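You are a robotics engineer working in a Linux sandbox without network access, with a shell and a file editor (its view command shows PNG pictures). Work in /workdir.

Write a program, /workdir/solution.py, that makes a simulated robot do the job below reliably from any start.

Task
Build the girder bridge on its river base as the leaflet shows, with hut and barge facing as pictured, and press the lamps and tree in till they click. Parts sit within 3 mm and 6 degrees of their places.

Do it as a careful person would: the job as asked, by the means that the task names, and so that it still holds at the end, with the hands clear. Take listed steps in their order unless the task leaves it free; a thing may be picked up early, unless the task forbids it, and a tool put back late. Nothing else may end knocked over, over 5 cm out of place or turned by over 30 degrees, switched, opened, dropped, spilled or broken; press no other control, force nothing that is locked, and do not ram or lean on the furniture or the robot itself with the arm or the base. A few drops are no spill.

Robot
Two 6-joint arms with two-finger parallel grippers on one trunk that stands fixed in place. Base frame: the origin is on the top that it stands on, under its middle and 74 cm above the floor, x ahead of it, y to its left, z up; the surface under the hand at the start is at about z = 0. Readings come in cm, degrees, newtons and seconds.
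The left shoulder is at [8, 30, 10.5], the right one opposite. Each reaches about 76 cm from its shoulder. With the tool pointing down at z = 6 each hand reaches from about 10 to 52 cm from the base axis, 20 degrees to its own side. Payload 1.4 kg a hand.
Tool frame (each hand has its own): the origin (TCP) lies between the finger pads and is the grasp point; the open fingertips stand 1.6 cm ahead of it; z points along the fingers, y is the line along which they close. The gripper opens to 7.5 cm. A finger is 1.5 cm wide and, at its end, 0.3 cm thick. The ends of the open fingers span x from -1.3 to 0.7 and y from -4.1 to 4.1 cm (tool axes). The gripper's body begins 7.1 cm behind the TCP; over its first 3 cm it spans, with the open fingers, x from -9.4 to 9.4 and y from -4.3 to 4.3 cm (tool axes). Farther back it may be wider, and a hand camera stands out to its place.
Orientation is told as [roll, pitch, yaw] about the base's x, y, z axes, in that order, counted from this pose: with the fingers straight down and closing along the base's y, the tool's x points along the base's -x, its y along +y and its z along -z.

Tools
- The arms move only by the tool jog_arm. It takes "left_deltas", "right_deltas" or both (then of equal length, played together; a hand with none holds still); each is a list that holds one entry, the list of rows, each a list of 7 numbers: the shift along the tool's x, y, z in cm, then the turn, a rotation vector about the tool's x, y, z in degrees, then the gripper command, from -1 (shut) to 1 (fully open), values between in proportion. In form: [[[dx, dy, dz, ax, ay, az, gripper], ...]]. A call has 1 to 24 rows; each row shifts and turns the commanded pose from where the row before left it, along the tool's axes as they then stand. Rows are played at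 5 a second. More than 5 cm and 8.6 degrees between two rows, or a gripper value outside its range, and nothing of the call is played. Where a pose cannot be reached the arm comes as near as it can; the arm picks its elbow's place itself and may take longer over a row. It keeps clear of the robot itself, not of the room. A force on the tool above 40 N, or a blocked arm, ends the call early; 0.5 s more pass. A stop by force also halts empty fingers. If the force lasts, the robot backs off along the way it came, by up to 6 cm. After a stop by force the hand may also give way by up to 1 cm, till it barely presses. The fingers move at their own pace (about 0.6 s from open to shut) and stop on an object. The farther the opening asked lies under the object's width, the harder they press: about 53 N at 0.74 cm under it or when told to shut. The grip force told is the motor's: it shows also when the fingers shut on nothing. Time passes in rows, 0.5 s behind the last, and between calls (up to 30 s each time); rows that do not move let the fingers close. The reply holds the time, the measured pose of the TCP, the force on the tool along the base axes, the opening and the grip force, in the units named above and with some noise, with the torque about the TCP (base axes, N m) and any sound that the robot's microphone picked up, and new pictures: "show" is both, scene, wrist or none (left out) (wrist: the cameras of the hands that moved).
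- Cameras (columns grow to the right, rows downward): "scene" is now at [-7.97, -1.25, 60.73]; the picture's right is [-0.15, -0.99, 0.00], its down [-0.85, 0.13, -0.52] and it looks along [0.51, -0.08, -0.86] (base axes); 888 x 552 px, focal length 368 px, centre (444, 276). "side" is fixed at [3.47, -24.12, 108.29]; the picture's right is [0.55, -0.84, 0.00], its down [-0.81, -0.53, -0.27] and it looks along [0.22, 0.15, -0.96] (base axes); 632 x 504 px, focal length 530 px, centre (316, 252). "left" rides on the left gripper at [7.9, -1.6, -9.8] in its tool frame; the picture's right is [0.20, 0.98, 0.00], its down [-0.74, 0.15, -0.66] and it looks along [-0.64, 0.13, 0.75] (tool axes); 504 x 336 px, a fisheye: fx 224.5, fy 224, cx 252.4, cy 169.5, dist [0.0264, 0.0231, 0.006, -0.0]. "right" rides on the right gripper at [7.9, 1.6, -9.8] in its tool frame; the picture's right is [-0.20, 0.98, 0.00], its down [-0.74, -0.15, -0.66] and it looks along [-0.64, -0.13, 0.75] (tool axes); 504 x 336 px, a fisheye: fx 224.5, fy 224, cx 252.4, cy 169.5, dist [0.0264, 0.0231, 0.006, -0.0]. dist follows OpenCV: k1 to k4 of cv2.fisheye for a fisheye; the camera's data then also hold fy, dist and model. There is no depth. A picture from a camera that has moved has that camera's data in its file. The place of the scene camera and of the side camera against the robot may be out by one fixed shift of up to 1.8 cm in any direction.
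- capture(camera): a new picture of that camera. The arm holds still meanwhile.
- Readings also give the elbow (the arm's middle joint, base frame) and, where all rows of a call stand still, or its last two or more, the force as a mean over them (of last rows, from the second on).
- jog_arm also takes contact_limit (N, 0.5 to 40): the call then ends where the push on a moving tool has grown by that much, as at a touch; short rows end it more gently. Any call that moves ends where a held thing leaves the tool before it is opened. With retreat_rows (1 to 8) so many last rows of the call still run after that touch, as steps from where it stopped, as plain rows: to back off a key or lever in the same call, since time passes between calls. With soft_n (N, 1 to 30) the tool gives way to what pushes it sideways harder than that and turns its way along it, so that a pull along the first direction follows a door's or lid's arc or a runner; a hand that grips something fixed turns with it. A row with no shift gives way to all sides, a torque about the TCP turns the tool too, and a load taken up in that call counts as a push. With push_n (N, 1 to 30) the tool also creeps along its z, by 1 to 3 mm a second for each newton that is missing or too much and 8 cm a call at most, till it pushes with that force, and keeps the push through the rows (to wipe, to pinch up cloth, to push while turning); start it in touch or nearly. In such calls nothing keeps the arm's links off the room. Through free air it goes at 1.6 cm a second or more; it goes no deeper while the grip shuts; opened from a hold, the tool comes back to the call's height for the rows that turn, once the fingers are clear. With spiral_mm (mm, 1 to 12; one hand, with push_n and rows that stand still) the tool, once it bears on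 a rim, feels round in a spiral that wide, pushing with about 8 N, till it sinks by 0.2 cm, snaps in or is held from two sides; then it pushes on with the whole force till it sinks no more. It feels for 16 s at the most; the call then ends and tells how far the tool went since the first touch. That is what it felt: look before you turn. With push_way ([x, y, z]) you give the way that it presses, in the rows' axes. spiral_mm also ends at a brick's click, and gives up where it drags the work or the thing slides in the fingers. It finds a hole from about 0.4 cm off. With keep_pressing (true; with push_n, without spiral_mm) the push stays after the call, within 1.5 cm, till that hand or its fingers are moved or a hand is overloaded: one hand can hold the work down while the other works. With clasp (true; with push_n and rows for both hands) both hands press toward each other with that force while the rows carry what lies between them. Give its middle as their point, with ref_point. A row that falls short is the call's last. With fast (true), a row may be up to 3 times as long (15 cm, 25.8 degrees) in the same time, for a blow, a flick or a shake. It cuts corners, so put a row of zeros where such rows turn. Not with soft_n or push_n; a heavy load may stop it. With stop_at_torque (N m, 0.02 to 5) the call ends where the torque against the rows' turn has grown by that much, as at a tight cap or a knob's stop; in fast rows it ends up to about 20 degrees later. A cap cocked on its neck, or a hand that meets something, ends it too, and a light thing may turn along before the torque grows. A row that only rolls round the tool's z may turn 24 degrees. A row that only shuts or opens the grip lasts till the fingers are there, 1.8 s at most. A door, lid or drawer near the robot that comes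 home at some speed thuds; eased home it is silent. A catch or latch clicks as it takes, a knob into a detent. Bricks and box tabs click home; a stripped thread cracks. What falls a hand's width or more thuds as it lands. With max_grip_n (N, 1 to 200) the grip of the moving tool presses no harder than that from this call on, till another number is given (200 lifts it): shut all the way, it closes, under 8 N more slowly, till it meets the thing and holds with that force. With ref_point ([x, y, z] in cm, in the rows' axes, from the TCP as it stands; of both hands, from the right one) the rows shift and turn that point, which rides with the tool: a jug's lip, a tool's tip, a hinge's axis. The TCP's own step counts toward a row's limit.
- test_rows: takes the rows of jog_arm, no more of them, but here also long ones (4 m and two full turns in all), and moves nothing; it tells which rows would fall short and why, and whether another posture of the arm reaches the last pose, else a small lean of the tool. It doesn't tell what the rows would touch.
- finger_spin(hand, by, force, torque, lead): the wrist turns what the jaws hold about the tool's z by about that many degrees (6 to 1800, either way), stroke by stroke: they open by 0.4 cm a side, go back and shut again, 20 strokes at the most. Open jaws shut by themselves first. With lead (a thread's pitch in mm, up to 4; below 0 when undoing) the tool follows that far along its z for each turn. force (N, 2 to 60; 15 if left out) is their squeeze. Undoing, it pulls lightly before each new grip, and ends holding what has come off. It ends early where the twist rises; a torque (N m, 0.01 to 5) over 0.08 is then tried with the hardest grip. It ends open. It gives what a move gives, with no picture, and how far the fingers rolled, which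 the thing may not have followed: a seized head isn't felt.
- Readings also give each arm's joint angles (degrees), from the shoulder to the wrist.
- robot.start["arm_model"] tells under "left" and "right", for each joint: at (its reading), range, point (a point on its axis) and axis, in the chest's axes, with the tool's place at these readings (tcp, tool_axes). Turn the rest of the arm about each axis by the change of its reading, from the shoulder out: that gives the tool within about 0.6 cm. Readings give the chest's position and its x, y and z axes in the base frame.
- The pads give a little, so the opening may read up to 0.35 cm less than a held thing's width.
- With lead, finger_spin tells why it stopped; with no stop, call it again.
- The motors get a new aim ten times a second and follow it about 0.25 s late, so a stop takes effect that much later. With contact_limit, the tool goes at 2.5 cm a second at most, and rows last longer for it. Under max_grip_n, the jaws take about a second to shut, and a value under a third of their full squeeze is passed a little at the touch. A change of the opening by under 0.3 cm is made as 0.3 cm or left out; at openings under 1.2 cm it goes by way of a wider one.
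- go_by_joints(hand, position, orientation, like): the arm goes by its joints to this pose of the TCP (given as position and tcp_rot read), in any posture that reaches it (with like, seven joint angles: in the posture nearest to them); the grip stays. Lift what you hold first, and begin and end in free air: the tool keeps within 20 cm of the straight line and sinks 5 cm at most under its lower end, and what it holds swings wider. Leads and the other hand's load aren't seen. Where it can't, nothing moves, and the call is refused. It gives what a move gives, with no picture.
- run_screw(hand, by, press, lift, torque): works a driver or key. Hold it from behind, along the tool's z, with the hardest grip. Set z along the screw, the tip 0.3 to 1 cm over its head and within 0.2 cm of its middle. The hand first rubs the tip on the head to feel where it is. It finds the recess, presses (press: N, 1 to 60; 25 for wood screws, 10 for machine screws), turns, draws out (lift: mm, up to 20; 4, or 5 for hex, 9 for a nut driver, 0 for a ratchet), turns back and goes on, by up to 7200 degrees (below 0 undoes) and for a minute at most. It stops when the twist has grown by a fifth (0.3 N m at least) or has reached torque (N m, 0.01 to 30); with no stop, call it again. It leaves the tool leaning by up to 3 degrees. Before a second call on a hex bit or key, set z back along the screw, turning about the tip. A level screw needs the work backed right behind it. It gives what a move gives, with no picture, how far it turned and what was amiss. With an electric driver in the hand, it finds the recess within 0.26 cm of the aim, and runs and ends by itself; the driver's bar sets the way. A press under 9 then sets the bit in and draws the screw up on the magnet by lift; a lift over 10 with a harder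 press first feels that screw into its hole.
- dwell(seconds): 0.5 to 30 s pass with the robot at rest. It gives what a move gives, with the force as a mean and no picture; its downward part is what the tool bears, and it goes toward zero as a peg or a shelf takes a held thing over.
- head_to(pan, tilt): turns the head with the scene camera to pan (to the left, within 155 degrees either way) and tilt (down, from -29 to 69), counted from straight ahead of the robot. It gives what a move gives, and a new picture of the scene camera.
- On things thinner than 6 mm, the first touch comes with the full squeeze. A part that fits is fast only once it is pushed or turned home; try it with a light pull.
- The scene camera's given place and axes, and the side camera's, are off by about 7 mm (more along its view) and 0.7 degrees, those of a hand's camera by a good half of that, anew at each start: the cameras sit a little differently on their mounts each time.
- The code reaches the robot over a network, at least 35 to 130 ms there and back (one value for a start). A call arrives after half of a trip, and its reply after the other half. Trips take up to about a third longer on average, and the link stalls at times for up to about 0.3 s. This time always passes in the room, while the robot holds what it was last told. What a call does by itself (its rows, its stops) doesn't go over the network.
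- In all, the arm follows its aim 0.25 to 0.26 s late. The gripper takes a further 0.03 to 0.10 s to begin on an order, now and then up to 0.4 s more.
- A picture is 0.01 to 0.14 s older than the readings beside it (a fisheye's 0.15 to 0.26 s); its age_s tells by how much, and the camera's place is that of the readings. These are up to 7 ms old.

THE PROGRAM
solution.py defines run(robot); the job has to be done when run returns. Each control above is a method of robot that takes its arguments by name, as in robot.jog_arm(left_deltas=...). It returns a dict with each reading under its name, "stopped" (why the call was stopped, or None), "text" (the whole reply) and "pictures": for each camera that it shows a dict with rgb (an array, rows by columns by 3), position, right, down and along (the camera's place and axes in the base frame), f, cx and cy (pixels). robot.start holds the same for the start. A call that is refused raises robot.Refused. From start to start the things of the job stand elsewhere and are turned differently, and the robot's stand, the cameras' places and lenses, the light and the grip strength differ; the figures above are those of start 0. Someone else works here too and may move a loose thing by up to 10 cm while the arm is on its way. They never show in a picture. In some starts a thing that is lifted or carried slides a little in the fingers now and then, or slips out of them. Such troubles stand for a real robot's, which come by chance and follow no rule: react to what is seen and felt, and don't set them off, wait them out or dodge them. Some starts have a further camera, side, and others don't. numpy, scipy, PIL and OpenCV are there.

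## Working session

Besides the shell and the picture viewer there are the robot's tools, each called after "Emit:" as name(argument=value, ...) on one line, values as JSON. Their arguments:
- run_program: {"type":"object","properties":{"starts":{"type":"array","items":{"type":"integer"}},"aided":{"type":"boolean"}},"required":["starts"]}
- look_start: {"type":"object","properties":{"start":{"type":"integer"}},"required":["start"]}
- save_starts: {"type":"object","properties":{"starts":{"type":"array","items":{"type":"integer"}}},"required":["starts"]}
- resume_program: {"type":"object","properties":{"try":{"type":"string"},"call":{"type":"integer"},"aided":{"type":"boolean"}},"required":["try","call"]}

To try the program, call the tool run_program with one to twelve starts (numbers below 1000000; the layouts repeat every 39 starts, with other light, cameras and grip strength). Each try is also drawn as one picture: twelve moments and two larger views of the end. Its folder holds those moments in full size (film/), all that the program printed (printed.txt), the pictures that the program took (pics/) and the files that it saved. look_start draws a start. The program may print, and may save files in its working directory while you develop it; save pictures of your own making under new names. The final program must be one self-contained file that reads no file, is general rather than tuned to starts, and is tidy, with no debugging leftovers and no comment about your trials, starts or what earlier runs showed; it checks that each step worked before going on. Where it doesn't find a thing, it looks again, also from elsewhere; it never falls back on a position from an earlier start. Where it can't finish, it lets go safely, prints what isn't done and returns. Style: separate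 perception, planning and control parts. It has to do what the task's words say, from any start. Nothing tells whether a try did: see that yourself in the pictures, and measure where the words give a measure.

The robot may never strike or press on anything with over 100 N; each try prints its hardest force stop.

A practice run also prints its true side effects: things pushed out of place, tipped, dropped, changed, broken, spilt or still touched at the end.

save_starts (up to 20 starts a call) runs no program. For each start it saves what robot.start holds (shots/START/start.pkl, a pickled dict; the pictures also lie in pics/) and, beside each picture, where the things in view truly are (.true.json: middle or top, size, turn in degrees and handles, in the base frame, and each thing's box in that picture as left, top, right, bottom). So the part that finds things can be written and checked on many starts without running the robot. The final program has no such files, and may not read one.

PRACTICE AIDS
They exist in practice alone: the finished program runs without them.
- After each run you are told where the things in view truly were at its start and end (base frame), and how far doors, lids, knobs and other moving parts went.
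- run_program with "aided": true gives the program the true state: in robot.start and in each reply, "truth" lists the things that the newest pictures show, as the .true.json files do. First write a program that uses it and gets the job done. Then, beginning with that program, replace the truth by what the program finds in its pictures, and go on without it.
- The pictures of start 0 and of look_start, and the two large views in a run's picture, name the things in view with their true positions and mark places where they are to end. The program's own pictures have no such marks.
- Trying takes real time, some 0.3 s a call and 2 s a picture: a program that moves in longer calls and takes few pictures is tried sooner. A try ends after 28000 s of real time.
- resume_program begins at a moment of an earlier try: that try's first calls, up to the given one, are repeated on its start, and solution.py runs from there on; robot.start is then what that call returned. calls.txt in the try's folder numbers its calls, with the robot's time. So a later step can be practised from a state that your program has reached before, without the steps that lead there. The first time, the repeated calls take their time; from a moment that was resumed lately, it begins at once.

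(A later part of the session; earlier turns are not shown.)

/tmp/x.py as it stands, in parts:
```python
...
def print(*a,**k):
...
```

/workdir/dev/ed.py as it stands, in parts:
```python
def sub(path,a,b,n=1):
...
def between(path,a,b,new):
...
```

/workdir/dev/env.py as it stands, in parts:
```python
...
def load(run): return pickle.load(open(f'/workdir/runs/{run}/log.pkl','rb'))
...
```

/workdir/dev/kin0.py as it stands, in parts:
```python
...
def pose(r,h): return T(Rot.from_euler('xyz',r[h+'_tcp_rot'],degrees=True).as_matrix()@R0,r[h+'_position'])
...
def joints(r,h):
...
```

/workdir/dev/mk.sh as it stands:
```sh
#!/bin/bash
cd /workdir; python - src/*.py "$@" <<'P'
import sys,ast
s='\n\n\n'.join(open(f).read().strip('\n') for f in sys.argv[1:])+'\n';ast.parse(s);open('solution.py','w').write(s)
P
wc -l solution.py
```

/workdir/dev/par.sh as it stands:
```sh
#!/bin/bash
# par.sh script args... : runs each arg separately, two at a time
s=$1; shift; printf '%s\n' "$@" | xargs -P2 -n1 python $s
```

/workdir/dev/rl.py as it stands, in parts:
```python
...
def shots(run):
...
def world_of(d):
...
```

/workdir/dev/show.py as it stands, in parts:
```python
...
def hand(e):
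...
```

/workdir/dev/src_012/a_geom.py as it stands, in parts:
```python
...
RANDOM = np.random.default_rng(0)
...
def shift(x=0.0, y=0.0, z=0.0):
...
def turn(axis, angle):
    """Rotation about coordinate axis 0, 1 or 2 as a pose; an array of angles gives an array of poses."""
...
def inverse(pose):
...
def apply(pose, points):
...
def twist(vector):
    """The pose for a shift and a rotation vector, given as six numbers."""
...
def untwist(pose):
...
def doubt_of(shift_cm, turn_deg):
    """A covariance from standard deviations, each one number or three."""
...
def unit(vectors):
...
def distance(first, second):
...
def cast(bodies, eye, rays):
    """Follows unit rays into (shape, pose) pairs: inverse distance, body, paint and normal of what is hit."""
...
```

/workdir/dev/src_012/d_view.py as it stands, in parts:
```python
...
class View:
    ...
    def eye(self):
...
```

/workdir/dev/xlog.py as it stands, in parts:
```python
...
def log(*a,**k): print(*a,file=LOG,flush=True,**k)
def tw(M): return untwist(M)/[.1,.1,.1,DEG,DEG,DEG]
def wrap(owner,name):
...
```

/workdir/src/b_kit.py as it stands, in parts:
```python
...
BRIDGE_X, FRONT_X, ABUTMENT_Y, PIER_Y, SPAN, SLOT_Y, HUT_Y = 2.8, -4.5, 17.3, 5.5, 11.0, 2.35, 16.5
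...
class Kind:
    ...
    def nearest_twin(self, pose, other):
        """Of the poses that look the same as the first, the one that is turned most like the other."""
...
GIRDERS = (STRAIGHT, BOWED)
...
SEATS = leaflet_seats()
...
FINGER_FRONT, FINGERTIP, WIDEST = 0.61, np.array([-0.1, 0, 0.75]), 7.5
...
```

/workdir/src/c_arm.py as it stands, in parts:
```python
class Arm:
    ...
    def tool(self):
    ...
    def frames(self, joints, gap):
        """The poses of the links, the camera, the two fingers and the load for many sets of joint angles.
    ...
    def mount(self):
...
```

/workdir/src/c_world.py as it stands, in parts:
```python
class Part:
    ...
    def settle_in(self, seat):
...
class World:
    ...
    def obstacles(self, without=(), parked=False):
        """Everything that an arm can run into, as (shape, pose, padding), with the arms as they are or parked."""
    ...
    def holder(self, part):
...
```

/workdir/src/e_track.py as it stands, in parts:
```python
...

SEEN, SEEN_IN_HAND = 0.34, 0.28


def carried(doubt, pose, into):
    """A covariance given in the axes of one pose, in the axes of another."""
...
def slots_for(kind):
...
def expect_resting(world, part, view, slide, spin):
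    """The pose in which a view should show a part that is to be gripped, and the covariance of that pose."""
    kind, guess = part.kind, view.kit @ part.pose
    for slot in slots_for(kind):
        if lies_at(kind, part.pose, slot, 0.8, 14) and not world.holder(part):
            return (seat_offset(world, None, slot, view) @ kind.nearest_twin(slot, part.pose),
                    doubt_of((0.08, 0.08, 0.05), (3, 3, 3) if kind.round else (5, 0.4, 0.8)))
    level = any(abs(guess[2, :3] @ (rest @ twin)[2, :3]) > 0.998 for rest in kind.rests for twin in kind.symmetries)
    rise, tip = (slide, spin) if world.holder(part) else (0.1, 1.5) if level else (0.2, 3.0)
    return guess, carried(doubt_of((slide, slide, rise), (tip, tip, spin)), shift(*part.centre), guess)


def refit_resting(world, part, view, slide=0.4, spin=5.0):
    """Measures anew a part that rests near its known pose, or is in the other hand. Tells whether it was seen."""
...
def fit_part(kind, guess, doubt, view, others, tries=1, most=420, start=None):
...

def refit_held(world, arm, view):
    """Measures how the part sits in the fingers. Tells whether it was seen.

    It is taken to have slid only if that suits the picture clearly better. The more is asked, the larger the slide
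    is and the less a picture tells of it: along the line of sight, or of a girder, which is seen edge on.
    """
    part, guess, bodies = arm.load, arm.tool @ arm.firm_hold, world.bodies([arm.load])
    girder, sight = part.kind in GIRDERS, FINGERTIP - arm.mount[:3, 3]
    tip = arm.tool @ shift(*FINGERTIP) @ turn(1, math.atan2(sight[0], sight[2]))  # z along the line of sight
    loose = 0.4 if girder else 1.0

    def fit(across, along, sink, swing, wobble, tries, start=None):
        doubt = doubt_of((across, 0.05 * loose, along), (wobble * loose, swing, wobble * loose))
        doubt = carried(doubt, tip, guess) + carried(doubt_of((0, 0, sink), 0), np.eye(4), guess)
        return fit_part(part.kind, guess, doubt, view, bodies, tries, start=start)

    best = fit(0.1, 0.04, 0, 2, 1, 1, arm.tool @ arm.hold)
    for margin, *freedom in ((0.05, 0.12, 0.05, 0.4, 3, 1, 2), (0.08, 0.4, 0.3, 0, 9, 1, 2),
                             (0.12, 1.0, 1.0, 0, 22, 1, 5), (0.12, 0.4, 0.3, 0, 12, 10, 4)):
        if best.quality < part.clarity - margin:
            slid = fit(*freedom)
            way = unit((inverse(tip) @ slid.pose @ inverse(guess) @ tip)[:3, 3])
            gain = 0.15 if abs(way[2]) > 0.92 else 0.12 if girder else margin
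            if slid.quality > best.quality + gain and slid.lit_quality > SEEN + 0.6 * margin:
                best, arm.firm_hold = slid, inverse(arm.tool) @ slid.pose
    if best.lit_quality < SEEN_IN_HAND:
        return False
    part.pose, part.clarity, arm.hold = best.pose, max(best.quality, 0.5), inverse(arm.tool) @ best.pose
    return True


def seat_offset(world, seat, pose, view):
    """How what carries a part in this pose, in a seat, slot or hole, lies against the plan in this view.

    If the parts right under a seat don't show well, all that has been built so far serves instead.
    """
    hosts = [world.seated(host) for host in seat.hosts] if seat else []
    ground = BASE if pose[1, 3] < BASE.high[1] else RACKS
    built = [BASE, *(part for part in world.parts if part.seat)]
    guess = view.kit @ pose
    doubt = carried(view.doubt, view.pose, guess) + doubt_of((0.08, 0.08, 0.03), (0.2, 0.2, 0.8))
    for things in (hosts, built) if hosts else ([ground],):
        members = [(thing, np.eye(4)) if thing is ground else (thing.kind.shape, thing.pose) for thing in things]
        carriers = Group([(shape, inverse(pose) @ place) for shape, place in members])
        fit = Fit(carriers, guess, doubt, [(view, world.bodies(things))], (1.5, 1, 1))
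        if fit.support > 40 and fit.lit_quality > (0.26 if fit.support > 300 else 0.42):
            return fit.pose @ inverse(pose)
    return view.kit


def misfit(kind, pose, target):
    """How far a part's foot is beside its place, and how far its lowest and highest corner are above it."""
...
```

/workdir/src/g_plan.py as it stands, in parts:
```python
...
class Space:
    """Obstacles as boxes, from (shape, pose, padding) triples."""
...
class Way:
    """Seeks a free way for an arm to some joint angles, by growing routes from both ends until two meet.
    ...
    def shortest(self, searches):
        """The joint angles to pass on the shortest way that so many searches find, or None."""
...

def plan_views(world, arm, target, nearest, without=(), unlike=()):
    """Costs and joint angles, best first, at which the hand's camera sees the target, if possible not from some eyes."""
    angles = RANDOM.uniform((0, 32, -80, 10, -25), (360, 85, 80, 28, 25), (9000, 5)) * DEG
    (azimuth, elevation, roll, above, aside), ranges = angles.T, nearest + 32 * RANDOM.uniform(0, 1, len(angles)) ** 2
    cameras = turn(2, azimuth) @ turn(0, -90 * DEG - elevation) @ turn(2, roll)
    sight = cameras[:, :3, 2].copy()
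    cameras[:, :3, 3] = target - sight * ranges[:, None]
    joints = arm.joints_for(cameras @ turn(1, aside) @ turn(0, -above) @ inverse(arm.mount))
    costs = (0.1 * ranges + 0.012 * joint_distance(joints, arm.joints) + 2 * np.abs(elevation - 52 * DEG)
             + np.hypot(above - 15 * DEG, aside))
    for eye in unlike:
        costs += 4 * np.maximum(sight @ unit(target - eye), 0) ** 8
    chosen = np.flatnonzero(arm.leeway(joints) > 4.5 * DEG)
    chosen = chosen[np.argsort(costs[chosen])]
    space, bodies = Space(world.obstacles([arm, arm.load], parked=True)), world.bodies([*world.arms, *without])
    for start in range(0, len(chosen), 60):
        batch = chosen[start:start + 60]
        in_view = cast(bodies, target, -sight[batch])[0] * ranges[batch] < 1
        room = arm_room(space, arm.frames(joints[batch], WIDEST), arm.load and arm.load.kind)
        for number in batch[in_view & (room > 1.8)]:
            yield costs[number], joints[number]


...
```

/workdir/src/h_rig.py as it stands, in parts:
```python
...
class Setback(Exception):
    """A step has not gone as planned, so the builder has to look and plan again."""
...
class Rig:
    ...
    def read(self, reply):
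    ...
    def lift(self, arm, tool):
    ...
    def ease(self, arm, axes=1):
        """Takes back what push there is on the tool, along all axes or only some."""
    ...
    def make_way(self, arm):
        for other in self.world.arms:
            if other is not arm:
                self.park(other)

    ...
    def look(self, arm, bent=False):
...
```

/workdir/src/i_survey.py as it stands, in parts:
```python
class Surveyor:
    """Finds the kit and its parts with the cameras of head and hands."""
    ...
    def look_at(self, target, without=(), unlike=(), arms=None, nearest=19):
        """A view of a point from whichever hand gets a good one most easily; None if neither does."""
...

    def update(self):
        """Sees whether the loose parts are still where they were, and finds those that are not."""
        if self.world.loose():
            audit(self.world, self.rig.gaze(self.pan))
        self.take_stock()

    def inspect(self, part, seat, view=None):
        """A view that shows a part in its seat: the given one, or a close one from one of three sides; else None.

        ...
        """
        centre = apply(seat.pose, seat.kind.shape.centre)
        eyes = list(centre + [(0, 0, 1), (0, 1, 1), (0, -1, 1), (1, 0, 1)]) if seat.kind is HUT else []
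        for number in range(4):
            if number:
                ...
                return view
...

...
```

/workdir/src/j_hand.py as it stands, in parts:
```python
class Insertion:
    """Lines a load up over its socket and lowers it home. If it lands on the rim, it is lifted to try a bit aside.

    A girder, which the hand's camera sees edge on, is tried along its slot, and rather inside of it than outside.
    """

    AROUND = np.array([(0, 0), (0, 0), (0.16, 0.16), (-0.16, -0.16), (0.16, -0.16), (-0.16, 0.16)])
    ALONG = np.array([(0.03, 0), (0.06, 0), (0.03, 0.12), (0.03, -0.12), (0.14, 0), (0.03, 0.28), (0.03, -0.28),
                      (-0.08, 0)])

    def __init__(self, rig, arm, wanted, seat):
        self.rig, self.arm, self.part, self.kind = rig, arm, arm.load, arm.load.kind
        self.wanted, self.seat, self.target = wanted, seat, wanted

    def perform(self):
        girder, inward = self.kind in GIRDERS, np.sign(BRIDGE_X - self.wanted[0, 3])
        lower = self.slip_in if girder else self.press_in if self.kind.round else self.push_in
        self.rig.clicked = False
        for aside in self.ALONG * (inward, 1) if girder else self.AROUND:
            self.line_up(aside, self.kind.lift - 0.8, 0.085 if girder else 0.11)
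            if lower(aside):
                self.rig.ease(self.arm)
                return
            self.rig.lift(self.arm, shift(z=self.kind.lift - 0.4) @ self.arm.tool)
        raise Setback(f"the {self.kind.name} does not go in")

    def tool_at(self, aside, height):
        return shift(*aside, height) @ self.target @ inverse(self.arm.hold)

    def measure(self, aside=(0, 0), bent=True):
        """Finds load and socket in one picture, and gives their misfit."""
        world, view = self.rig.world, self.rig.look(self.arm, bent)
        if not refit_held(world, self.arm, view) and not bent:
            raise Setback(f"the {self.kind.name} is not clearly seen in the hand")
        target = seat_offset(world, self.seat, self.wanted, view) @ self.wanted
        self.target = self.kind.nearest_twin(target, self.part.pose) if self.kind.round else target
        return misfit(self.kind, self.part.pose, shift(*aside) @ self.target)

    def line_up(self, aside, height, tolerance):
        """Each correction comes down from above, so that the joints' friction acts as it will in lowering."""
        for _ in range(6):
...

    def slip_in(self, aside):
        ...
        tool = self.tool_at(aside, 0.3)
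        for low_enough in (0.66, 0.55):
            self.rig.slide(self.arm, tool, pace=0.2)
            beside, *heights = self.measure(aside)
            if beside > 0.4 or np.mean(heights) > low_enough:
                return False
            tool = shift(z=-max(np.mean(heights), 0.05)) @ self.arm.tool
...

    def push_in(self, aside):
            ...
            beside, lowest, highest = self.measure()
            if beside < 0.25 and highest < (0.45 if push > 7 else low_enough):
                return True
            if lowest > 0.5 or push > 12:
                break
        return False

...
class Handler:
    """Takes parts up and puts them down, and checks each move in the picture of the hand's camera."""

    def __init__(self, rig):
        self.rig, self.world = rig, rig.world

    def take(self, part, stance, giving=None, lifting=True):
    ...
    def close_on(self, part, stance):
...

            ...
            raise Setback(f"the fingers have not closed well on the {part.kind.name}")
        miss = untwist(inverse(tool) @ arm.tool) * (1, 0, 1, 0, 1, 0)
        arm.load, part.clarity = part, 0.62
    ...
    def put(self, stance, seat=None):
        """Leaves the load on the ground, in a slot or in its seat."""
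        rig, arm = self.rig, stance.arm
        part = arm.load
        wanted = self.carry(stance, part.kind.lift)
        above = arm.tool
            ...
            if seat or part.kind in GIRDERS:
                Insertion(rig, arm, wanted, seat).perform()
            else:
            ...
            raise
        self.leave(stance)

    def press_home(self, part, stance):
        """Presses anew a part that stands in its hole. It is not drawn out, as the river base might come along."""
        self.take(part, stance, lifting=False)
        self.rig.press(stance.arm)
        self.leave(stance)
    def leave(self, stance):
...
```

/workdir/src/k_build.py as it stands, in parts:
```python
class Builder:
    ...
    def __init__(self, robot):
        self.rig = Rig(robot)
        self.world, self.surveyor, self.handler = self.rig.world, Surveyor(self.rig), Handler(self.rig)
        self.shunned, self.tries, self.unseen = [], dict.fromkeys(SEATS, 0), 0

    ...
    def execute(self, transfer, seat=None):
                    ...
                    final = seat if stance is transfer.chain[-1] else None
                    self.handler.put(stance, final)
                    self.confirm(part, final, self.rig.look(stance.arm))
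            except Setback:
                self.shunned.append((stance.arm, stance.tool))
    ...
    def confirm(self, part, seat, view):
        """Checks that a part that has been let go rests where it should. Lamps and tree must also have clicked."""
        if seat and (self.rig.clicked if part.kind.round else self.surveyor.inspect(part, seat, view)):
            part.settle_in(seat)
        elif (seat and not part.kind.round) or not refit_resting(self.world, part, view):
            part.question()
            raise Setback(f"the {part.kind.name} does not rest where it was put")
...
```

```bash
cd /workdir; rm -rf src_bak016; cp -r src src_bak016; cd dev; cat > e1.py <<'E'
from ed import *
between('e_','def refit_held(','def seat_offset(','''def refit_held(world, arm, view):
    """Measures how the part sits in the fingers. Tells whether it was seen.

    It is taken to have slid only if that suits the picture clearly better. The more is asked, the larger the slide
    is and the more it runs along the line of sight. A girder is seen edge on, so that its slides don't show at all.
    """
    part, guess, bodies = arm.load, arm.tool @ arm.firm_hold, world.bodies([arm.load])
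    sight = FINGERTIP - arm.mount[:3, 3]
    tip = arm.tool @ shift(*FINGERTIP) @ turn(1, math.atan2(sight[0], sight[2]))  # z along the line of sight

    def fit(across, along, sink, swing, wobble, tries, start=None):
        doubt = doubt_of((across, 0.05 * min(wobble, 1), along), (wobble, swing, wobble))
        doubt = carried(doubt, tip, guess) + carried(doubt_of((0, 0, sink), 0), np.eye(4), guess)
        return fit_part(part.kind, guess, doubt, view, bodies, tries, start=start)

    if part.kind in GIRDERS:
        part.pose = fit(0.005, 0.005, 0, 0.05, 0.4, 1).pose
        arm.hold = inverse(arm.tool) @ part.pose
        return True
    best = fit(0.1, 0.04, 0, 2, 1, 1, arm.tool @ arm.hold)
    for margin, *freedom in ((0.05, 0.12, 0.05, 0.4, 3, 1, 2), (0.08, 0.4, 0.3, 0, 9, 1, 2),
                             (0.12, 1.0, 1.0, 0, 22, 1, 5), (0.12, 0.4, 0.3, 0, 12, 10, 4)):
        if best.quality < part.clarity - margin:
            slid = fit(*freedom)
            way = unit((inverse(tip) @ slid.pose @ inverse(guess) @ tip)[:3, 3])
            gain = 0.15 if abs(way[2]) > 0.92 else margin
            if slid.quality > best.quality + gain and slid.lit_quality > SEEN + 0.6 * margin:
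                best, arm.firm_hold = slid, inverse(arm.tool) @ slid.pose
    if best.lit_quality < SEEN_IN_HAND:
        return False
    part.pose, part.clarity, arm.hold = best.pose, max(best.quality, 0.5), inverse(arm.tool) @ best.pose
    return True


def refit_witnessed(world, arm, view, offset):
    """Measures in the other hand's view, in which all lies off by an offset, how a part has slid in the fingers."""
    part, bodies = arm.load, world.bodies([arm.load])
    guess, tip = offset @ part.pose, offset @ arm.tool @ shift(*FINGERTIP)
    fits = [(fit_part(part.kind, guess, carried(doubt_of((slide, 0.04, slide), (0.6, swing, 0.6)), tip, guess),
                      view, bodies, 2), margin)
            for slide, swing, margin in ((0.1, 1.5, 0), (0.35, 6, 0.04), (0.9, 15, 0.12))]
    best, margin = max(fits, key=lambda fit: fit[0].quality - fit[1])
    if best.lit_quality > SEEN + 0.06 + margin / 2 and best.support > 40:
        slid = untwist(inverse(tip) @ best.pose @ inverse(guess) @ tip) * ALONG_PADS
        arm.hold, arm.firm_hold = shift(*FINGERTIP) @ twist(slid) @ shift(*-FINGERTIP) @ (arm.hold, arm.firm_hold)
        part.pose = arm.tool @ arm.hold


''')
sub('e_','SEEN, SEEN_IN_HAND = 0.34, 0.28\n','SEEN, SEEN_IN_HAND = 0.34, 0.28\nALONG_PADS = np.array([1, 0, 1, 0, 1, 0])  # the ways in which a thing can shift and turn between the fingers\n')
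sub('j_','* (1, 0, 1, 0, 1, 0)','* ALONG_PADS')
between('g_','def plan_views(','    angles = RANDOM','''def not_frontal(point):
    """The eyes that a view has to be unlike if it is to show a point from the front."""
    return list(point + [(0, 0, 1), (0, 1, 1), (0, -1, 1), (1, 0, 1)])


def plan_views(world, arm, target, nearest, without=(), unlike=()):
    """Costs and joint angles, best first, at which the hand's camera sees the target, if possible unlike some eyes.

    The other arm will be parked by then, unless it holds a part: then it goes on working where it is.
    """
''')
between('g_','    space, bodies = Space(world.obstacles([arm, arm.load], parked=True)), world.bodies([*world.arms','    for start in range(0, len(chosen), 60)','''    busy = [other for other in world.arms if other.load]
    links = [body for other in busy for body in other.bodies()]
    space = Space(world.obstacles([arm, *busy], parked=True) + [(*link, 4.0) for link in links])
    bodies = world.bodies([*world.arms, *without]) + links
''')
sub('g_','arm.frames(joints[batch], WIDEST), arm.load and arm.load.kind)','arm.frames(joints[batch], WIDEST))')
sub('h_','            if other is not arm:\n','            if other is not arm and not other.load:\n')
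sub('i_','list(centre + [(0, 0, 1), (0, 1, 1), (0, -1, 1), (1, 0, 1)])','not_frontal(centre)')
sub('i_','    def update(self):','''    def post_witness(self, holder, seat):
        """Brings the free hand to where it sees a seat from the front. Gives its arm, or None if it can't."""
        arm = next(arm for arm in self.world.arms if arm is not holder)
        centre = apply(seat.pose, seat.kind.shape.centre)
        eyes = not_frontal(centre) + [(holder.tool @ holder.mount)[:3, 3]]
        return arm if self.look_at(centre, [holder.load], eyes, [arm], nearest=17) else None

    def update(self):''')
between('j_','class Insertion:','    def line_up(','''class Insertion:
    """Lines a load up over its socket and lowers it home. If it lands on the rim, it is lifted to try a bit aside.

    The other hand comes to witness this for a girder, which its own hand sees edge on, and for any part that has
    failed to go in twice. A girder is tried rather inside of its slot than outside, where it could miss the deck.
    """

    AROUND = np.array([(0, 0), (0, 0), (0, 0), (0.16, 0.16), (-0.16, -0.16), (0.16, -0.16), (-0.16, 0.16)])
    ALONG = np.array([(0.03, 0), (0.08, 0), (-0.03, 0), (0.03, 0.11), (0.03, -0.11), (0.15, 0), (0.03, 0.26),
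                      (0.03, -0.26), (-0.09, 0)])

    def __init__(self, surveyor, arm, wanted, seat):
        self.surveyor, self.rig, self.arm, self.witness = surveyor, surveyor.rig, arm, None
        self.part, self.kind, self.wanted, self.seat, self.target = arm.load, arm.load.kind, wanted, seat, wanted

    def perform(self):
        """Gives the arm whose camera has the best view of the result."""
        girder, inward = self.kind in GIRDERS, np.sign(BRIDGE_X - self.wanted[0, 3])
        lower = self.slip_in if girder else self.press_in if self.kind.round else self.push_in
        self.rig.clicked = False
        for failures, aside in enumerate(self.ALONG * (inward, 1) if girder else self.AROUND):
            if self.seat and failures == (0 if girder else 2):
                self.witness = self.surveyor.post_witness(self.arm, self.seat)
            self.line_up(aside, self.kind.lift - 0.8, 0.085 if girder else 0.11)
            if lower(aside):
                self.rig.ease(self.arm)
                return self.witness or self.arm
            self.rig.lift(self.arm, shift(z=self.kind.lift - 0.4) @ self.arm.tool)
        raise Setback(f"the {self.kind.name} does not go in")

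    def tool_at(self, aside, height):
        return shift(*aside, height) @ self.target @ inverse(self.arm.hold)

    def measure(self, aside=(0, 0), bent=True):
        """Finds load and socket in the same pictures, and gives their misfit."""
        world, view = self.rig.world, self.rig.look(self.arm, bent)
        if not refit_held(world, self.arm, view) and not bent:
            raise Setback(f"the {self.kind.name} is not clearly seen in the hand")
        offset = seat_offset(world, self.seat, self.wanted, view)
        if self.witness:
            view = self.rig.look(self.witness)
            refit_witnessed(world, self.arm, view, seat_offset(world, self.seat, self.wanted, view) @ inverse(offset))
        target = offset @ self.wanted
        self.target = self.kind.nearest_twin(target, self.part.pose) if self.kind.round else target
        return misfit(self.kind, self.part.pose, shift(*aside) @ self.target)

''')
sub('j_','''        for low_enough in (0.66, 0.55):
            self.rig.slide(self.arm, tool, pace=0.2)
            beside, *heights = self.measure(aside)
            if beside > 0.4 or np.mean(heights) > low_enough:
''','''        for low_enough in (0.66, 0.3):
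            self.rig.slide(self.arm, tool, pace=0.2)
            beside, *heights = self.measure(aside)
            if beside > 0.4 or np.mean(heights) > low_enough or max(heights) > low_enough + 0.2:
''')
sub('j_','''            if beside < 0.25 and highest < (0.45 if push > 7 else low_enough):
                return True
            if lowest > 0.5 or push > 12:
                break
''','''            if lowest > 0.5 or push > 14:
                break
            if beside < 0.25 and highest < (0.45 if push > 7 else low_enough):
                return True
''')
sub('j_','''    def __init__(self, rig):
        self.rig, self.world = rig, rig.world
''','''    def __init__(self, surveyor):
        self.surveyor, self.rig, self.world = surveyor, surveyor.rig, surveyor.world
''')
sub('j_','''        """Leaves the load on the ground, in a slot or in its seat."""
        rig, arm = self.rig, stance.arm
        part = arm.load
''','''        """Leaves the load on the ground, in a slot or in its seat, and gives a view of it."""
        rig, arm = self.rig, stance.arm
        part, onlooker = arm.load, arm
''')
sub('j_','Insertion(rig, arm, wanted, seat).perform()','onlooker = Insertion(self.surveyor, arm, wanted, seat).perform()')
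sub('j_','''            raise
        self.leave(stance)
''','''            raise
        self.leave(stance)
        view = rig.look(onlooker)
        rig.make_way(arm)
        return view
''')
sub('k_','''        self.world, self.surveyor, self.handler = self.rig.world, Surveyor(self.rig), Handler(self.rig)
''','''        self.world, self.surveyor = self.rig.world, Surveyor(self.rig)
        self.handler = Handler(self.surveyor)
''')
sub('k_','''                    self.handler.put(stance, final)
                    self.confirm(part, final, self.rig.look(stance.arm))
''','''                    self.confirm(part, final, self.handler.put(stance, final))
''')
sub('k_','''        if seat and (self.rig.clicked if part.kind.round else self.surveyor.inspect(part, seat, view)):
            part.settle_in(seat)
        elif (seat and not part.kind.round) or not refit_resting(self.world, part, view):
''','''        if seat and (self.rig.clicked if part.kind.round else self.surveyor.inspect(part, seat, view)):
            part.settle_in(seat)
        elif (seat and not slots_for(part.kind)) or not refit_resting(self.world, part, view):
''')
sub('e_','''    rise, tip = (slide, spin) if world.holder(part) else (0.1, 1.5) if level else (0.2, 3.0)
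''','''    aloft = world.holder(part) or part.centre[2] > 9
    rise, tip = (slide, spin) if aloft else (0.1, 1.5) if level else (0.2, 3.0)
''')
E
python e1.py; cat env.py; sed -n '/^def leaflet_seats/,$p' ../src/b_kit.py | head -32; sed -n '/^def in_the_way/,/^def /p' ../src/g_plan.py; sed -n '/def levelled/,/^$/p' ../src/b_kit.py
```

```text
import sys,glob;sys.path[:0]=['/workdir/dev','/workdir']
for f in sorted(glob.glob('/workdir/src/*.py')): exec(compile(open(f).read(),f,'exec'))
import pickle,time,kin0
from sheet import sheet,lab
np.set_printoptions(precision=3,suppress=True,linewidth=200,legacy='1.25')
def load(run): return pickle.load(open(f'/workdir/runs/{run}/log.pkl','rb'))
def wire(im,v,bodies,z=1,col=(0,255,255),off=(0,0)):
    for S,P in bodies:
        E=apply(P,S.edges[:,:1]+(S.edges[:,1:]-S.edges[:,:1])*np.linspace(0,1,6)[:,None]);ok=((E-v.eye)@v.pose[:3,2]>.5).all(1)
        cv2.polylines(im,list(np.round(((v.project(E[ok])-off+.5)*z-.5)*16).astype(np.int32)),False,col,1,cv2.LINE_AA,4)
    return im
def leaflet_seats():
    """The hut's door faces the front, and the barge's bow points to the right."""
    floor, sides = BASE_TOP - SOCKET, (("left", 1), ("right", -1))
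    footings = [Seat(2, FOOTING, name, (BRIDGE_X, side * PIER_Y, floor), 90) for name, side in sides]
    abutments = [Seat(3, ABUTMENT, name, (BRIDGE_X, side * ABUTMENT_Y, floor), -90 * side) for name, side in sides]
    piers = [Seat(4, PIER, name, (BRIDGE_X, side * PIER_Y, floor + 1.8), 90, [host])
             for (name, side), host in zip(sides, footings)]
    bearers = [abutments[0], *piers, abutments[1]]
    seats = footings + abutments + piers
    for number, name in enumerate(("left", "middle", "right")):
        y = (1 - number) * SPAN
        deck = Seat(5, DECK, name, (BRIDGE_X, y, floor + 6.8), 90, bearers[number:number + 2])
        step, kind = (7, BOWED) if name == "middle" else (6, STRAIGHT)
        seats += [deck] + [Seat(step, kind, f"{edge} {name}", (BRIDGE_X + x, y, floor + 7), 90, [deck])
                           for edge, x in (("rear", SLOT_Y), ("front", -SLOT_Y))]
    seats += [Seat(8, BARGE, "", (FRONT_X, 0, floor), -90), Seat(8, HUT, "", (FRONT_X, HUT_Y, floor), -90)]
    seats += [Seat(9, LAMP, name, (*hole, BASE_TOP - PIN), 0) for (name, _), hole in zip(sides, LAMP_HOLES)]
    return sorted(seats + [Seat(9, TREE, "", (*TREE_HOLE, BASE_TOP - PIN), 0)], key=lambda seat: seat.step)


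SEATS = leaflet_seats()

# Sections through a finger from its tip back: z, x of its rear edge, and its inner and outer face beyond the gap.
FINGER_SECTIONS = np.array([(1.55, -0.45, 0.01, 0.27), (0.5, -1.46, 0.01, 0.48), (-1, -2.83, 0.08, 0.73),
                            (-2.1, -3.82, 0.15, 1.17), (-3.2, -4.92, 0.22, 1.64), (-4.3, -7.6, 0.6, 2.3),
                            (-4.7, -9.4, 0.7, 2.45), (-7, -9.4, 0.7, 2.45)])
FINGER_FRONT, FINGERTIP, WIDEST = 0.61, np.array([-0.1, 0, 0.75]), 7.5


def finger(side):
    rings = [[(x, side * y, z) for x in (FINGER_FRONT, rear) for y in faces] for z, rear, *faces in FINGER_SECTIONS]
    shape = Shape([Solid(front + back, "finger") for front, back in itertools.pairwise(rings)])
def in_the_way(world, seat):
    """The loose parts that lie in or on a seat."""
    space = Space([(seat.kind.shape, shift(z=rise) @ seat.pose, 0.0) for rise in (0, seat.kind.lift)])
    return [part for part in world.loose()
            if space.room_at(apply(part.pose, skin(part.kind.shape, 1.0)), 1).min() < 0.4]


def plan_transfer(world, seat, parts, shunned):
    def levelled(self, pose):
        """The same pose, but a round part that lies is spun about its axis until its y is level."""
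        lying = self.round and pose[2, 2] < 0.9
        return pose @ turn(2, math.atan2(pose[2, 1], pose[2, 0])) if lying else pose
```

```bash
cd /workdir; grep -c "witness" src/e_track.py src/i_survey.py src/j_hand.py; grep -n "not_frontal\|aloft" src/*.py; cd dev; cat > t95.py <<'E'
"""witness views for logged girder insertions"""
from rl import *
np.set_printoptions(precision=2,suppress=True,linewidth=200)
R=[];none=0
for d in sorted(glob.glob('/workdir/runs/016_start*'))[int(sys.argv[1])::2]:
    L=shots(d.split('/')[-1]);done=set()
    for e in L:
        w=world_of(e['world'])
        for h in w.arms:
            if not h.load: continue
            for s in SEATS:
                if s.kind is h.load.kind and s.step>=6 and s not in done and distance(s.pose[:2,3],h.load.pose[:2,3])<1:
                    done.add(s);a=next(x for x in w.arms if x is not h);c=apply(s.pose,s.kind.shape.centre);t=time.process_time()
                    o=list(itertools.islice(plan_views(w,a,c,17,[h.load],not_frontal(c)+[(h.tool@h.mount)[:3,3]]),0,9,4))
                    if not o: print('none',d[-3:],s.name);continue
                    path=Way(w,a,o[0][1]).shortest(1)
                    eye=(a.links(o[0][1])[5]@a.mount)[:3,3];u=unit(eye-c)
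                    ends=apply(s.pose,[(x,0,z) for x in(-5.2,5.2) for z in(1.5,3.5)]);vis=(cast(w.bodies([a,h.load]),eye,unit(ends-eye))[0]*distance(ends,eye)<1).sum()
                    R.append((s.name[:14],h.hand[0],'r%.0f az%.0f el%.0f v%d%s'%(distance(eye,c),math.degrees(math.atan2(u[1],-u[0])),math.degrees(math.asin(u[2])),vis,'' if path else ' NOWAY')))
for n in sorted({r[0] for r in R}): print(n,' | '.join(r[1]+' '+r[2] for r in R if r[0]==n))
E
export OMP_NUM_THREADS=1 OPENBLAS_NUM_THREADS=1; time (python t95.py 0 > o0.txt 2>&1 & python t95.py 1 > o1.txt 2>&1; wait); cat o0.txt o1.txt
```

```text
src/e_track.py:1
src/i_survey.py:1
src/j_hand.py:7
src/e_track.py:92:    aloft = world.holder(part) or part.centre[2] > 9
src/e_track.py:93:    rise, tip = (slide, spin) if aloft else (0.1, 1.5) if level else (0.2, 3.0)
src/g_plan.py:204:def not_frontal(point):
src/i_survey.py:42:        eyes = not_frontal(centre) + [(holder.tool @ holder.mount)[:3, 3]]
src/i_survey.py:57:        eyes = not_frontal(centre) if seat.kind is HUT else []
barge l r26 az-20 el48 v4 | l r25 az-33 el41 v4 | r r32 az41 el47 v4 | l r29 az-36 el41 v4 | l r24 az-46 el41 v4 | l r31 az-33 el33 v4
front left str l r30 az-19 el36 v4 | l r26 az-41 el35 v4 | l r21 az-11 el35 v4 | l r31 az-16 el40 v4 | r r22 az45 el36 v4 | l r34 az-52 el36 v4
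front middle b l r24 az-34 el43 v4 | l r23 az-20 el35 v4 | r r22 az40 el35 v4 | l r26 az-11 el43 v4 | r r27 az36 el35 v4 | l r33 az-37 el41 v4
front right st l r17 az-9 el36 v4 | r r17 az3 el39 v4 | r r32 az47 el38 v4 | l r17 az-31 el46 v3 | r r29 az40 el37 v4 | l r27 az-36 el37 v4
hut l r29 az-47 el38 v4 | r r25 az136 el43 v3 | r r34 az128 el33 v2 | l r27 az-47 el34 v4 | l r25 az-43 el36 v4 | l r35 az-46 el35 v4
left lamp l r34 az-35 el38 v3 | l r33 az-34 el33 v4 | l r29 az-63 el40 v3 | l r37 az-37 el41 v2 | r r23 az29 el46 v4 | l r38 az-45 el40 v4
rear left stra l r24 az-20 el35 v4 | l r20 az-14 el43 v4 | r r21 az31 el36 v3 | l r19 az-21 el44 v4 | r r22 az22 el42 v3 | l r35 az-43 el33 v4
rear middle bo l r22 az-17 el41 v4 | r r26 az30 el45 v4 | r r24 az31 el35 v4 | l r21 az-4 el34 v4 | r r24 az47 el38 v4 | l r36 az-31 el41 v4
rear right str r r25 az19 el37 v4 | r r27 az22 el42 v4 | r r40 az25 el40 v4 | r r24 az24 el39 v4 | r r26 az28 el33 v4 | l r29 az-41 el36 v4
right lamp r r27 az40 el36 v4 | r r36 az49 el37 v2 | r r36 az53 el35 v2 | r r24 az38 el36 v4 | l r34 az-50 el40 v4
tree r r26 az44 el33 v2 | r r25 az39 el43 v2 | r r24 az23 el35 v2 | r r29 az33 el44 v2 | l r23 az-28 el39 v2
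barge l r22 az-37 el37 v4 | r r23 az23 el49 v4 | l r30 az-54 el34 v4 | l r29 az-28 el38 v3 | r r33 az33 el48 v4
front left str l r40 az-47 el36 v4 | l r18 az-33 el35 v4 | l r27 az-34 el34 v4 | l r37 az-51 el35 v4 | l r25 az-17 el35 v4 | l r25 az-14 el40 v4
front middle b l r36 az-33 el32 v4 | l r20 az-19 el41 v4 | l r24 az-26 el41 v4 | l r40 az-35 el48 v4 | r r27 az38 el39 v4 | r r27 az39 el38 v4
front right st l r26 az-18 el32 v4 | l r17 az-23 el40 v3 | l r18 az-21 el43 v3 | l r34 az-22 el39 v4 | r r29 az35 el34 v4 | r r25 az31 el39 v4
hut l r40 az-56 el47 v4 | l r29 az-55 el46 v4 | l r44 az-42 el33 v4 | r r24 az127 el47 v4 | l r33 az-19 el39 v4
left lamp l r38 az-44 el32 v3 | l r36 az-31 el48 v2 | l r38 az-43 el35 v4 | l r32 az-21 el36 v3 | r r33 az42 el37 v4
rear left stra l r39 az-45 el35 v4 | l r21 az-23 el33 v4 | l r21 az-17 el44 v4 | l r38 az-38 el36 v4 | r r23 az31 el36 v3 | r r21 az34 el38 v3
rear middle bo l r35 az-24 el36 v4 | l r22 az-27 el38 v4 | l r22 az-11 el44 v4 | l r38 az-23 el36 v4 | r r31 az31 el33 v4 | r r29 az18 el42 v4
rear right str l r23 az-31 el35 v4 | r r19 az2 el34 v4 | r r28 az16 el33 v4 | l r29 az-34 el32 v4 | r r25 az45 el43 v4 | r r36 az43 el35 v4
right lamp l r38 az-30 el42 v2 | r r24 az31 el35 v4 | l r33 az-39 el40 v3 | r r38 az27 el52 v4 | r r35 az35 el42 v4
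tree l r23 az-129 el45 v2 | r r22 az45 el44 v2 | l r32 az-115 el34 v2 | l r24 az-17 el38 v2 | r r27 az42 el34 v2
real	0m9.831s
user	0m16.420s
sys	0m1.192s
```

```bash
cd /workdir/dev; export OMP_NUM_THREADS=1 OPENBLAS_NUM_THREADS=1; st(){ (python t95.py 0 > o0.txt 2>&1 & python t95.py 1 > o1.txt 2>&1; wait); cat o0.txt o1.txt | grep "^front\|^rear\|none" | python -c "
import sys,re,numpy as np
s=sys.stdin.read();A=np.abs(np.array(re.findall(r'r(\d+) az(-?\d+) el(\d+) v(\d)',s),float));print(np.percentile(A,[10,50,90],axis=0).T.tolist(),s.count('none'),s.count('NOWAY'))"; }
st; cp ../src/g_plan.py /tmp/g.py
for v in "(0, 32, -80, 10, -35), (360, 85, 80, 28, 35), (9000" "(0, 32, -130, 10, -25), (360, 85, 130, 28, 25), (15000" "(0, 32, -80, 10, -25), (360, 85, 80, 28, 25), (30000" "(0, 32, -110, 10, -35), (360, 85, 110, 28, 35), (30000"; do sed "s/(0, 32, -80, 10, -25), (360, 85, 80, 28, 25), (9000/$v/" /tmp/g.py > ../src/g_plan.py; st; done; cp /tmp/g.py ../src/g_plan.py
```

```text
[[19.1, 25.5, 36.0], [14.0, 30.5, 44.8], [33.1, 36.5, 43.0], [4.0, 4.0, 4.0]] 0 0
[[19.0, 24.0, 35.9], [11.0, 29.5, 43.9], [33.0, 36.0, 43.0], [4.0, 4.0, 4.0]] 0 0
[[20.0, 24.5, 35.0], [12.0, 22.0, 38.9], [33.0, 37.0, 43.9], [4.0, 4.0, 4.0]] 0 0
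[[18.1, 22.0, 32.9], [11.0, 25.0, 42.8], [33.0, 37.0, 42.0], [4.0, 4.0, 4.0]] 0 0
[[18.0, 22.0, 31.9], [8.100000000000001, 24.0, 37.9], [33.0, 36.5, 43.0], [4.0, 4.0, 4.0]] 0 0
```

```bash
cd /workdir/dev; export OMP_NUM_THREADS=1 OPENBLAS_NUM_THREADS=1; sed -i 's/(9000, 5)/(24000, 5)/' ../src/g_plan.py; cat >> xlog.py <<'E'
@wrap(None,'refit_witnessed')
def _(old,w,arm,v,off):
    b=arm.load.pose;old(w,arm,v,off);u=v.eye-arm.load.centre;log('  WITNESS r%.0f'%np.linalg.norm(u),(apply(arm.load.pose,arm.load.kind.shape.centre)-apply(b,arm.load.kind.shape.centre))*10,tw(inverse(b)@arm.load.pose)[3:])
E
time ./par.sh mock.py 3 35; grep -h "WITNESS\|SETB" ../runs/000_start3/log.txt | head -12
```

```text
The bridge is built.
1042.9999999999995 130.328886833 [('left lamp', 0.6), ('right lamp', 0.5), ('tree', 0.6)]
The bridge is built.
1100.5999999999997 149.039915619 [('left lamp', 0.5), ('right lamp', 0.5), ('tree', 0.5)]
  WITNESS r37 [0.   0.18 0.34] [-0.    0.25  0.  ]
  WITNESS r38 [ 0.    0.24 -0.44] [-0.   -0.17 -0.  ]
  WITNESS r38 [0. 0. 0.] [0. 0. 0.]
  WITNESS r31 [ 0.   -0.22 -0.02] [ 0.  -0.1 -0. ]
  WITNESS r32 [-0.    0.09 -0.13] [ 0.   -0.38  0.  ]
  WITNESS r32 [0.   0.16 0.42] [-0.    0.13 -0.  ]
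  WITNESS r27 [-0.    0.07  0.08] [ 0.   -0.13 -0.  ]
  WITNESS r28 [-0.    0.18 -0.04] [-0.    0.06  0.  ]
  WITNESS r28 [-0.   -0.34 -0.38] [-0.    0.16 -0.  ]
  WITNESS r28 [ 0.   -0.05  0.16] [ 0.   -0.12 -0.  ]
  WITNESS r34 [ 0.   -0.53 -0.04] [-0.   -0.33  0.  ]
  WITNESS r35 [ 0.01 -0.   -0.23] [ 0.   -0.28  0.  ]
real	2m30.678s
user	4m36.512s
sys	0m2.991s
```

```bash
cd /workdir; dev/mk.sh dev/xlog.py
```

```text
2780 solution.py
```

Emit:
run_program(starts=[188,194,230,176])

```text
start 188: the program ran to its end; ended at 1532 s after 791 calls; force stops 0; side effects: none; picture: runs/017_start188/film.png
truly, at the start (base frame, cm): stone abutment middle [11.2, -18.3, 4.4], turned -141.0 degrees; pier footing middle [25.8, -32.0, 2.2], turned 130.0 degrees; brick pier middle [19.9, -46.4, 2.9], turned 113.0 degrees; stone abutment middle [47.0, -45.3, 4.4], turned -86.0 degrees; pier footing middle [35.4, -28.3, 2.2], turned -89.0 degrees; brick pier middle [51.7, -25.6, 3.8], turned 34.0 degrees; track deck middle [15.9, 9.5, 1.1], turned 123.0 degrees; straight girder middle [25.7, 35.2, 2.5], turned -90.0 degrees; straight girder middle [37.1, 35.2, 2.5], turned -90.0 degrees; track deck middle [26.7, 0.0, 1.6], turned -90.0 degrees; bowed girder middle [29.5, 35.2, 3.1], turned -90.0 degrees; bowed girder middle [40.9, 35.2, 3.1], turned -90.0 degrees; track deck middle [26.0, -13.4, 1.6], turned -159.0 degrees; straight girder middle [33.3, 35.2, 2.5], turned -90.0 degrees; straight girder middle [44.7, 35.2, 2.5], turned -90.0 degrees; lineside hut middle [31.3, 21.2, 3.0], turned 178.0 degrees
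truly, at the end (base frame, cm): stone abutment middle [44.9, 17.2, 6.3], turned -90.0 degrees; pier footing middle [44.8, -5.6, 3.2], turned 90.0 degrees; brick pier middle [44.9, 5.5, 6.6], turned 90.0 degrees; stone abutment middle [44.9, -17.4, 6.3], turned 90.0 degrees; pier footing middle [44.9, 5.5, 3.2], turned -90.0 degrees; brick pier middle [44.8, -5.6, 6.6], turned 90.0 degrees; track deck middle [44.9, 10.9, 9.3], turned -90.0 degrees; straight girder middle [47.2, 10.9, 10.4], turned -90.0 degrees; straight girder middle [42.6, 10.9, 10.4], turned 90.0 degrees; track deck middle [44.9, -11.1, 9.3], turned 90.0 degrees; bowed girder middle [42.5, -0.1, 11.0], turned 90.0 degrees; bowed girder middle [47.3, -0.1, 11.0], turned -90.0 degrees; track deck middle [44.9, -0.1, 9.3], turned 90.0 degrees; straight girder middle [47.3, -11.1, 10.4], turned -90.0 degrees; straight girder middle [42.6, -11.2, 10.4], turned -90.0 degrees; lineside hut middle [37.5, 16.5, 4.0], turned -89.0 degrees
The bridge is built.

start 194: the program ran to its end; ended at 2955 s after 1269 calls; force stops 1, the hardest at 45 N; side effects: none; picture: runs/017_start194/film.png
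truly, at the start (base frame, cm): stone abutment middle [17.2, -21.2, 4.4], turned 106.0 degrees; pier footing middle [27.4, -34.7, 2.2], turned 88.0 degrees; brick pier middle [32.6, -51.3, 2.9], turned 99.0 degrees; stone abutment middle [29.4, -24.3, 5.3], turned -103.0 degrees; pier footing middle [43.5, -49.6, 1.8], turned -130.0 degrees; brick pier middle [11.1, -48.4, 2.9], turned 43.0 degrees; track deck middle [18.0, 13.7, 1.2], turned -115.0 degrees; straight girder middle [25.7, 30.2, 2.5], turned -90.0 degrees; straight girder middle [37.1, 30.2, 2.5], turned -90.0 degrees; track deck middle [26.6, -6.9, 1.6], turned -116.0 degrees; bowed girder middle [29.5, 30.2, 3.1], turned -90.0 degrees; bowed girder middle [40.9, 30.2, 3.1], turned -90.0 degrees; track deck middle [54.1, -34.5, 1.3], turned -116.0 degrees; straight girder middle [33.3, 30.2, 2.5], turned -90.0 degrees; straight girder middle [44.7, 30.2, 2.5], turned -90.0 degrees; lineside hut middle [41.9, 20.4, 3.0], turned -87.0 degrees
truly, at the end (base frame, cm): stone abutment middle [44.7, 12.4, 6.3], turned -90.0 degrees; pier footing middle [44.6, 0.5, 3.2], turned 90.0 degrees; brick pier middle [44.6, 0.6, 6.6], turned 90.0 degrees; stone abutment middle [26.1, -13.2, 3.7], turned 30.0 degrees; pier footing middle [46.0, -10.5, 3.7], turned -90.0 degrees; brick pier middle [29.3, -9.4, 2.1], turned 132.0 degrees; track deck middle [22.8, -3.6, 1.6], turned -112.0 degrees; straight girder middle [47.0, 6.1, 10.4], turned -90.0 degrees; straight girder middle [42.2, -17.4, 3.1], turned -116.0 degrees; track deck middle [44.7, 6.1, 9.3], turned -90.0 degrees; bowed girder middle [29.5, 30.2, 3.1], turned -90.0 degrees; bowed girder middle [40.9, 30.2, 3.1], turned -90.0 degrees; track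 deck middle [44.6, -4.3, 6.7], turned -90.0 degrees; straight girder middle [42.4, 6.2, 10.4], turned -90.0 degrees; straight girder middle [43.5, -18.2, 3.6], turned 98.0 degrees; lineside hut middle [41.9, 20.4, 3.0], turned -87.0 degrees
Not done: rear right straight girder, front right straight girder, rear middle bowed girder, front middle bowed girder, barge, hut, left lamp, right lamp, tree

start 230: the program ran to its end; ended at 1531 s after 770 calls; force stops 0; side effects: none; picture: runs/017_start230/film.png
truly, at the start (base frame, cm): stone abutment middle [42.2, -60.5, 4.8], turned 137.0 degrees; pier footing middle [18.9, -44.3, 1.8], turned 87.0 degrees; brick pier middle [22.9, -60.7, 2.9], turned -128.0 degrees; stone abutment middle [21.4, -32.7, 5.3], turned 26.0 degrees; pier footing middle [44.5, -50.7, 2.2], turned 54.0 degrees; brick pier middle [33.2, -60.4, 1.2], turned 81.0 degrees; track deck middle [12.3, -4.9, 0.7], turned -59.0 degrees; straight girder middle [25.7, 20.2, 2.5], turned -90.0 degrees; straight girder middle [37.1, 20.2, 2.5], turned -90.0 degrees; track deck middle [27.8, -19.0, 1.6], turned -104.0 degrees; bowed girder middle [29.5, 20.2, 3.1], turned -90.0 degrees; bowed girder middle [40.9, 20.2, 3.1], turned -90.0 degrees; track deck middle [57.0, -48.8, 0.7], turned 97.0 degrees; straight girder middle [33.3, 20.2, 2.5], turned -90.0 degrees; straight girder middle [44.7, 20.2, 2.5], turned -90.0 degrees; lineside hut middle [21.1, 24.1, 3.0], turned 74.0 degrees
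truly, at the end (base frame, cm): stone abutment middle [44.8, 2.4, 6.3], turned -90.0 degrees; pier footing middle [44.9, -20.4, 3.2], turned -90.0 degrees; brick pier middle [44.8, -9.4, 6.6], turned -90.0 degrees; stone abutment middle [44.9, -32.2, 6.3], turned 90.0 degrees; pier footing middle [44.9, -9.4, 3.2], turned 90.0 degrees; brick pier middle [44.9, -20.4, 6.6], turned 90.0 degrees; track deck middle [44.9, -14.9, 9.3], turned -90.0 degrees; straight girder middle [47.2, -3.9, 10.4], turned -90.0 degrees; straight girder middle [42.6, -25.9, 10.4], turned -90.0 degrees; track deck middle [44.8, -3.9, 9.3], turned -90.0 degrees; bowed girder middle [47.2, -14.8, 11.0], turned -90.0 degrees; bowed girder middle [42.6, -14.9, 11.0], turned -90.0 degrees; track deck middle [44.9, -25.9, 9.3], turned -90.0 degrees; straight girder middle [47.3, -25.9, 10.4], turned -90.0 degrees; straight girder middle [42.5, -3.9, 10.4], turned -90.0 degrees; lineside hut middle [37.6, 1.5, 4.0], turned -91.0 degrees
The bridge is built.

start 176: the program ran to its end; ended at 2466 s after 1581 calls; force stops 3, the hardest at 42 N; side effects: none; picture: runs/017_start176/film.png
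truly, at the start (base frame, cm): stone abutment middle [56.1, -34.1, 4.4], turned -110.0 degrees; pier footing middle [37.0, -43.5, 2.2], turned 126.0 degrees; brick pier middle [14.6, -24.9, 2.9], turned -168.0 degrees; stone abutment middle [55.9, -47.6, 4.4], turned 40.0 degrees; pier footing middle [44.0, -29.8, 2.2], turned -69.0 degrees; brick pier middle [24.7, -37.9, 3.8], turned -58.0 degrees; track deck middle [17.1, 9.0, 1.2], turned 35.0 degrees; straight girder middle [25.7, 30.2, 2.5], turned -90.0 degrees; straight girder middle [37.1, 30.2, 2.5], turned -90.0 degrees; track deck middle [26.7, -5.0, 1.6], turned -90.0 degrees; bowed girder middle [29.5, 30.2, 3.1], turned -90.0 degrees; bowed girder middle [40.9, 30.2, 3.1], turned -90.0 degrees; track deck middle [26.9, -22.4, 1.6], turned -109.0 degrees; straight girder middle [33.3, 30.2, 2.5], turned -90.0 degrees; straight girder middle [44.7, 30.2, 2.5], turned -90.0 degrees; lineside hut middle [31.1, 16.8, 3.0], turned 171.0 degrees
truly, at the end (base frame, cm): stone abutment middle [45.0, 12.7, 6.3], turned -90.0 degrees; pier footing middle [45.1, -10.1, 3.2], turned -90.0 degrees; brick pier middle [45.1, -10.1, 6.6], turned 90.0 degrees; stone abutment middle [45.2, -21.9, 6.3], turned 90.0 degrees; pier footing middle [45.1, 0.9, 3.2], turned -90.0 degrees; brick pier middle [45.1, 0.9, 6.6], turned -90.0 degrees; track deck middle [45.1, 6.4, 9.3], turned 91.0 degrees; straight girder middle [47.4, 6.5, 10.4], turned -90.0 degrees; straight girder middle [42.7, 6.4, 10.4], turned 91.0 degrees; track deck middle [45.2, -4.5, 9.3], turned -90.0 degrees; bowed girder middle [42.8, -4.5, 11.0], turned -90.0 degrees; bowed girder middle [47.5, -4.6, 11.0], turned -90.0 degrees; track deck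 middle [45.1, -15.6, 9.3], turned 90.0 degrees; straight girder middle [47.5, -15.5, 10.4], turned -90.0 degrees; straight girder middle [42.8, -15.5, 10.4], turned -90.0 degrees; lineside hut middle [31.2, 16.9, 3.0], turned 171.0 degrees
Not done: hut, left lamp, right lamp, tree
```

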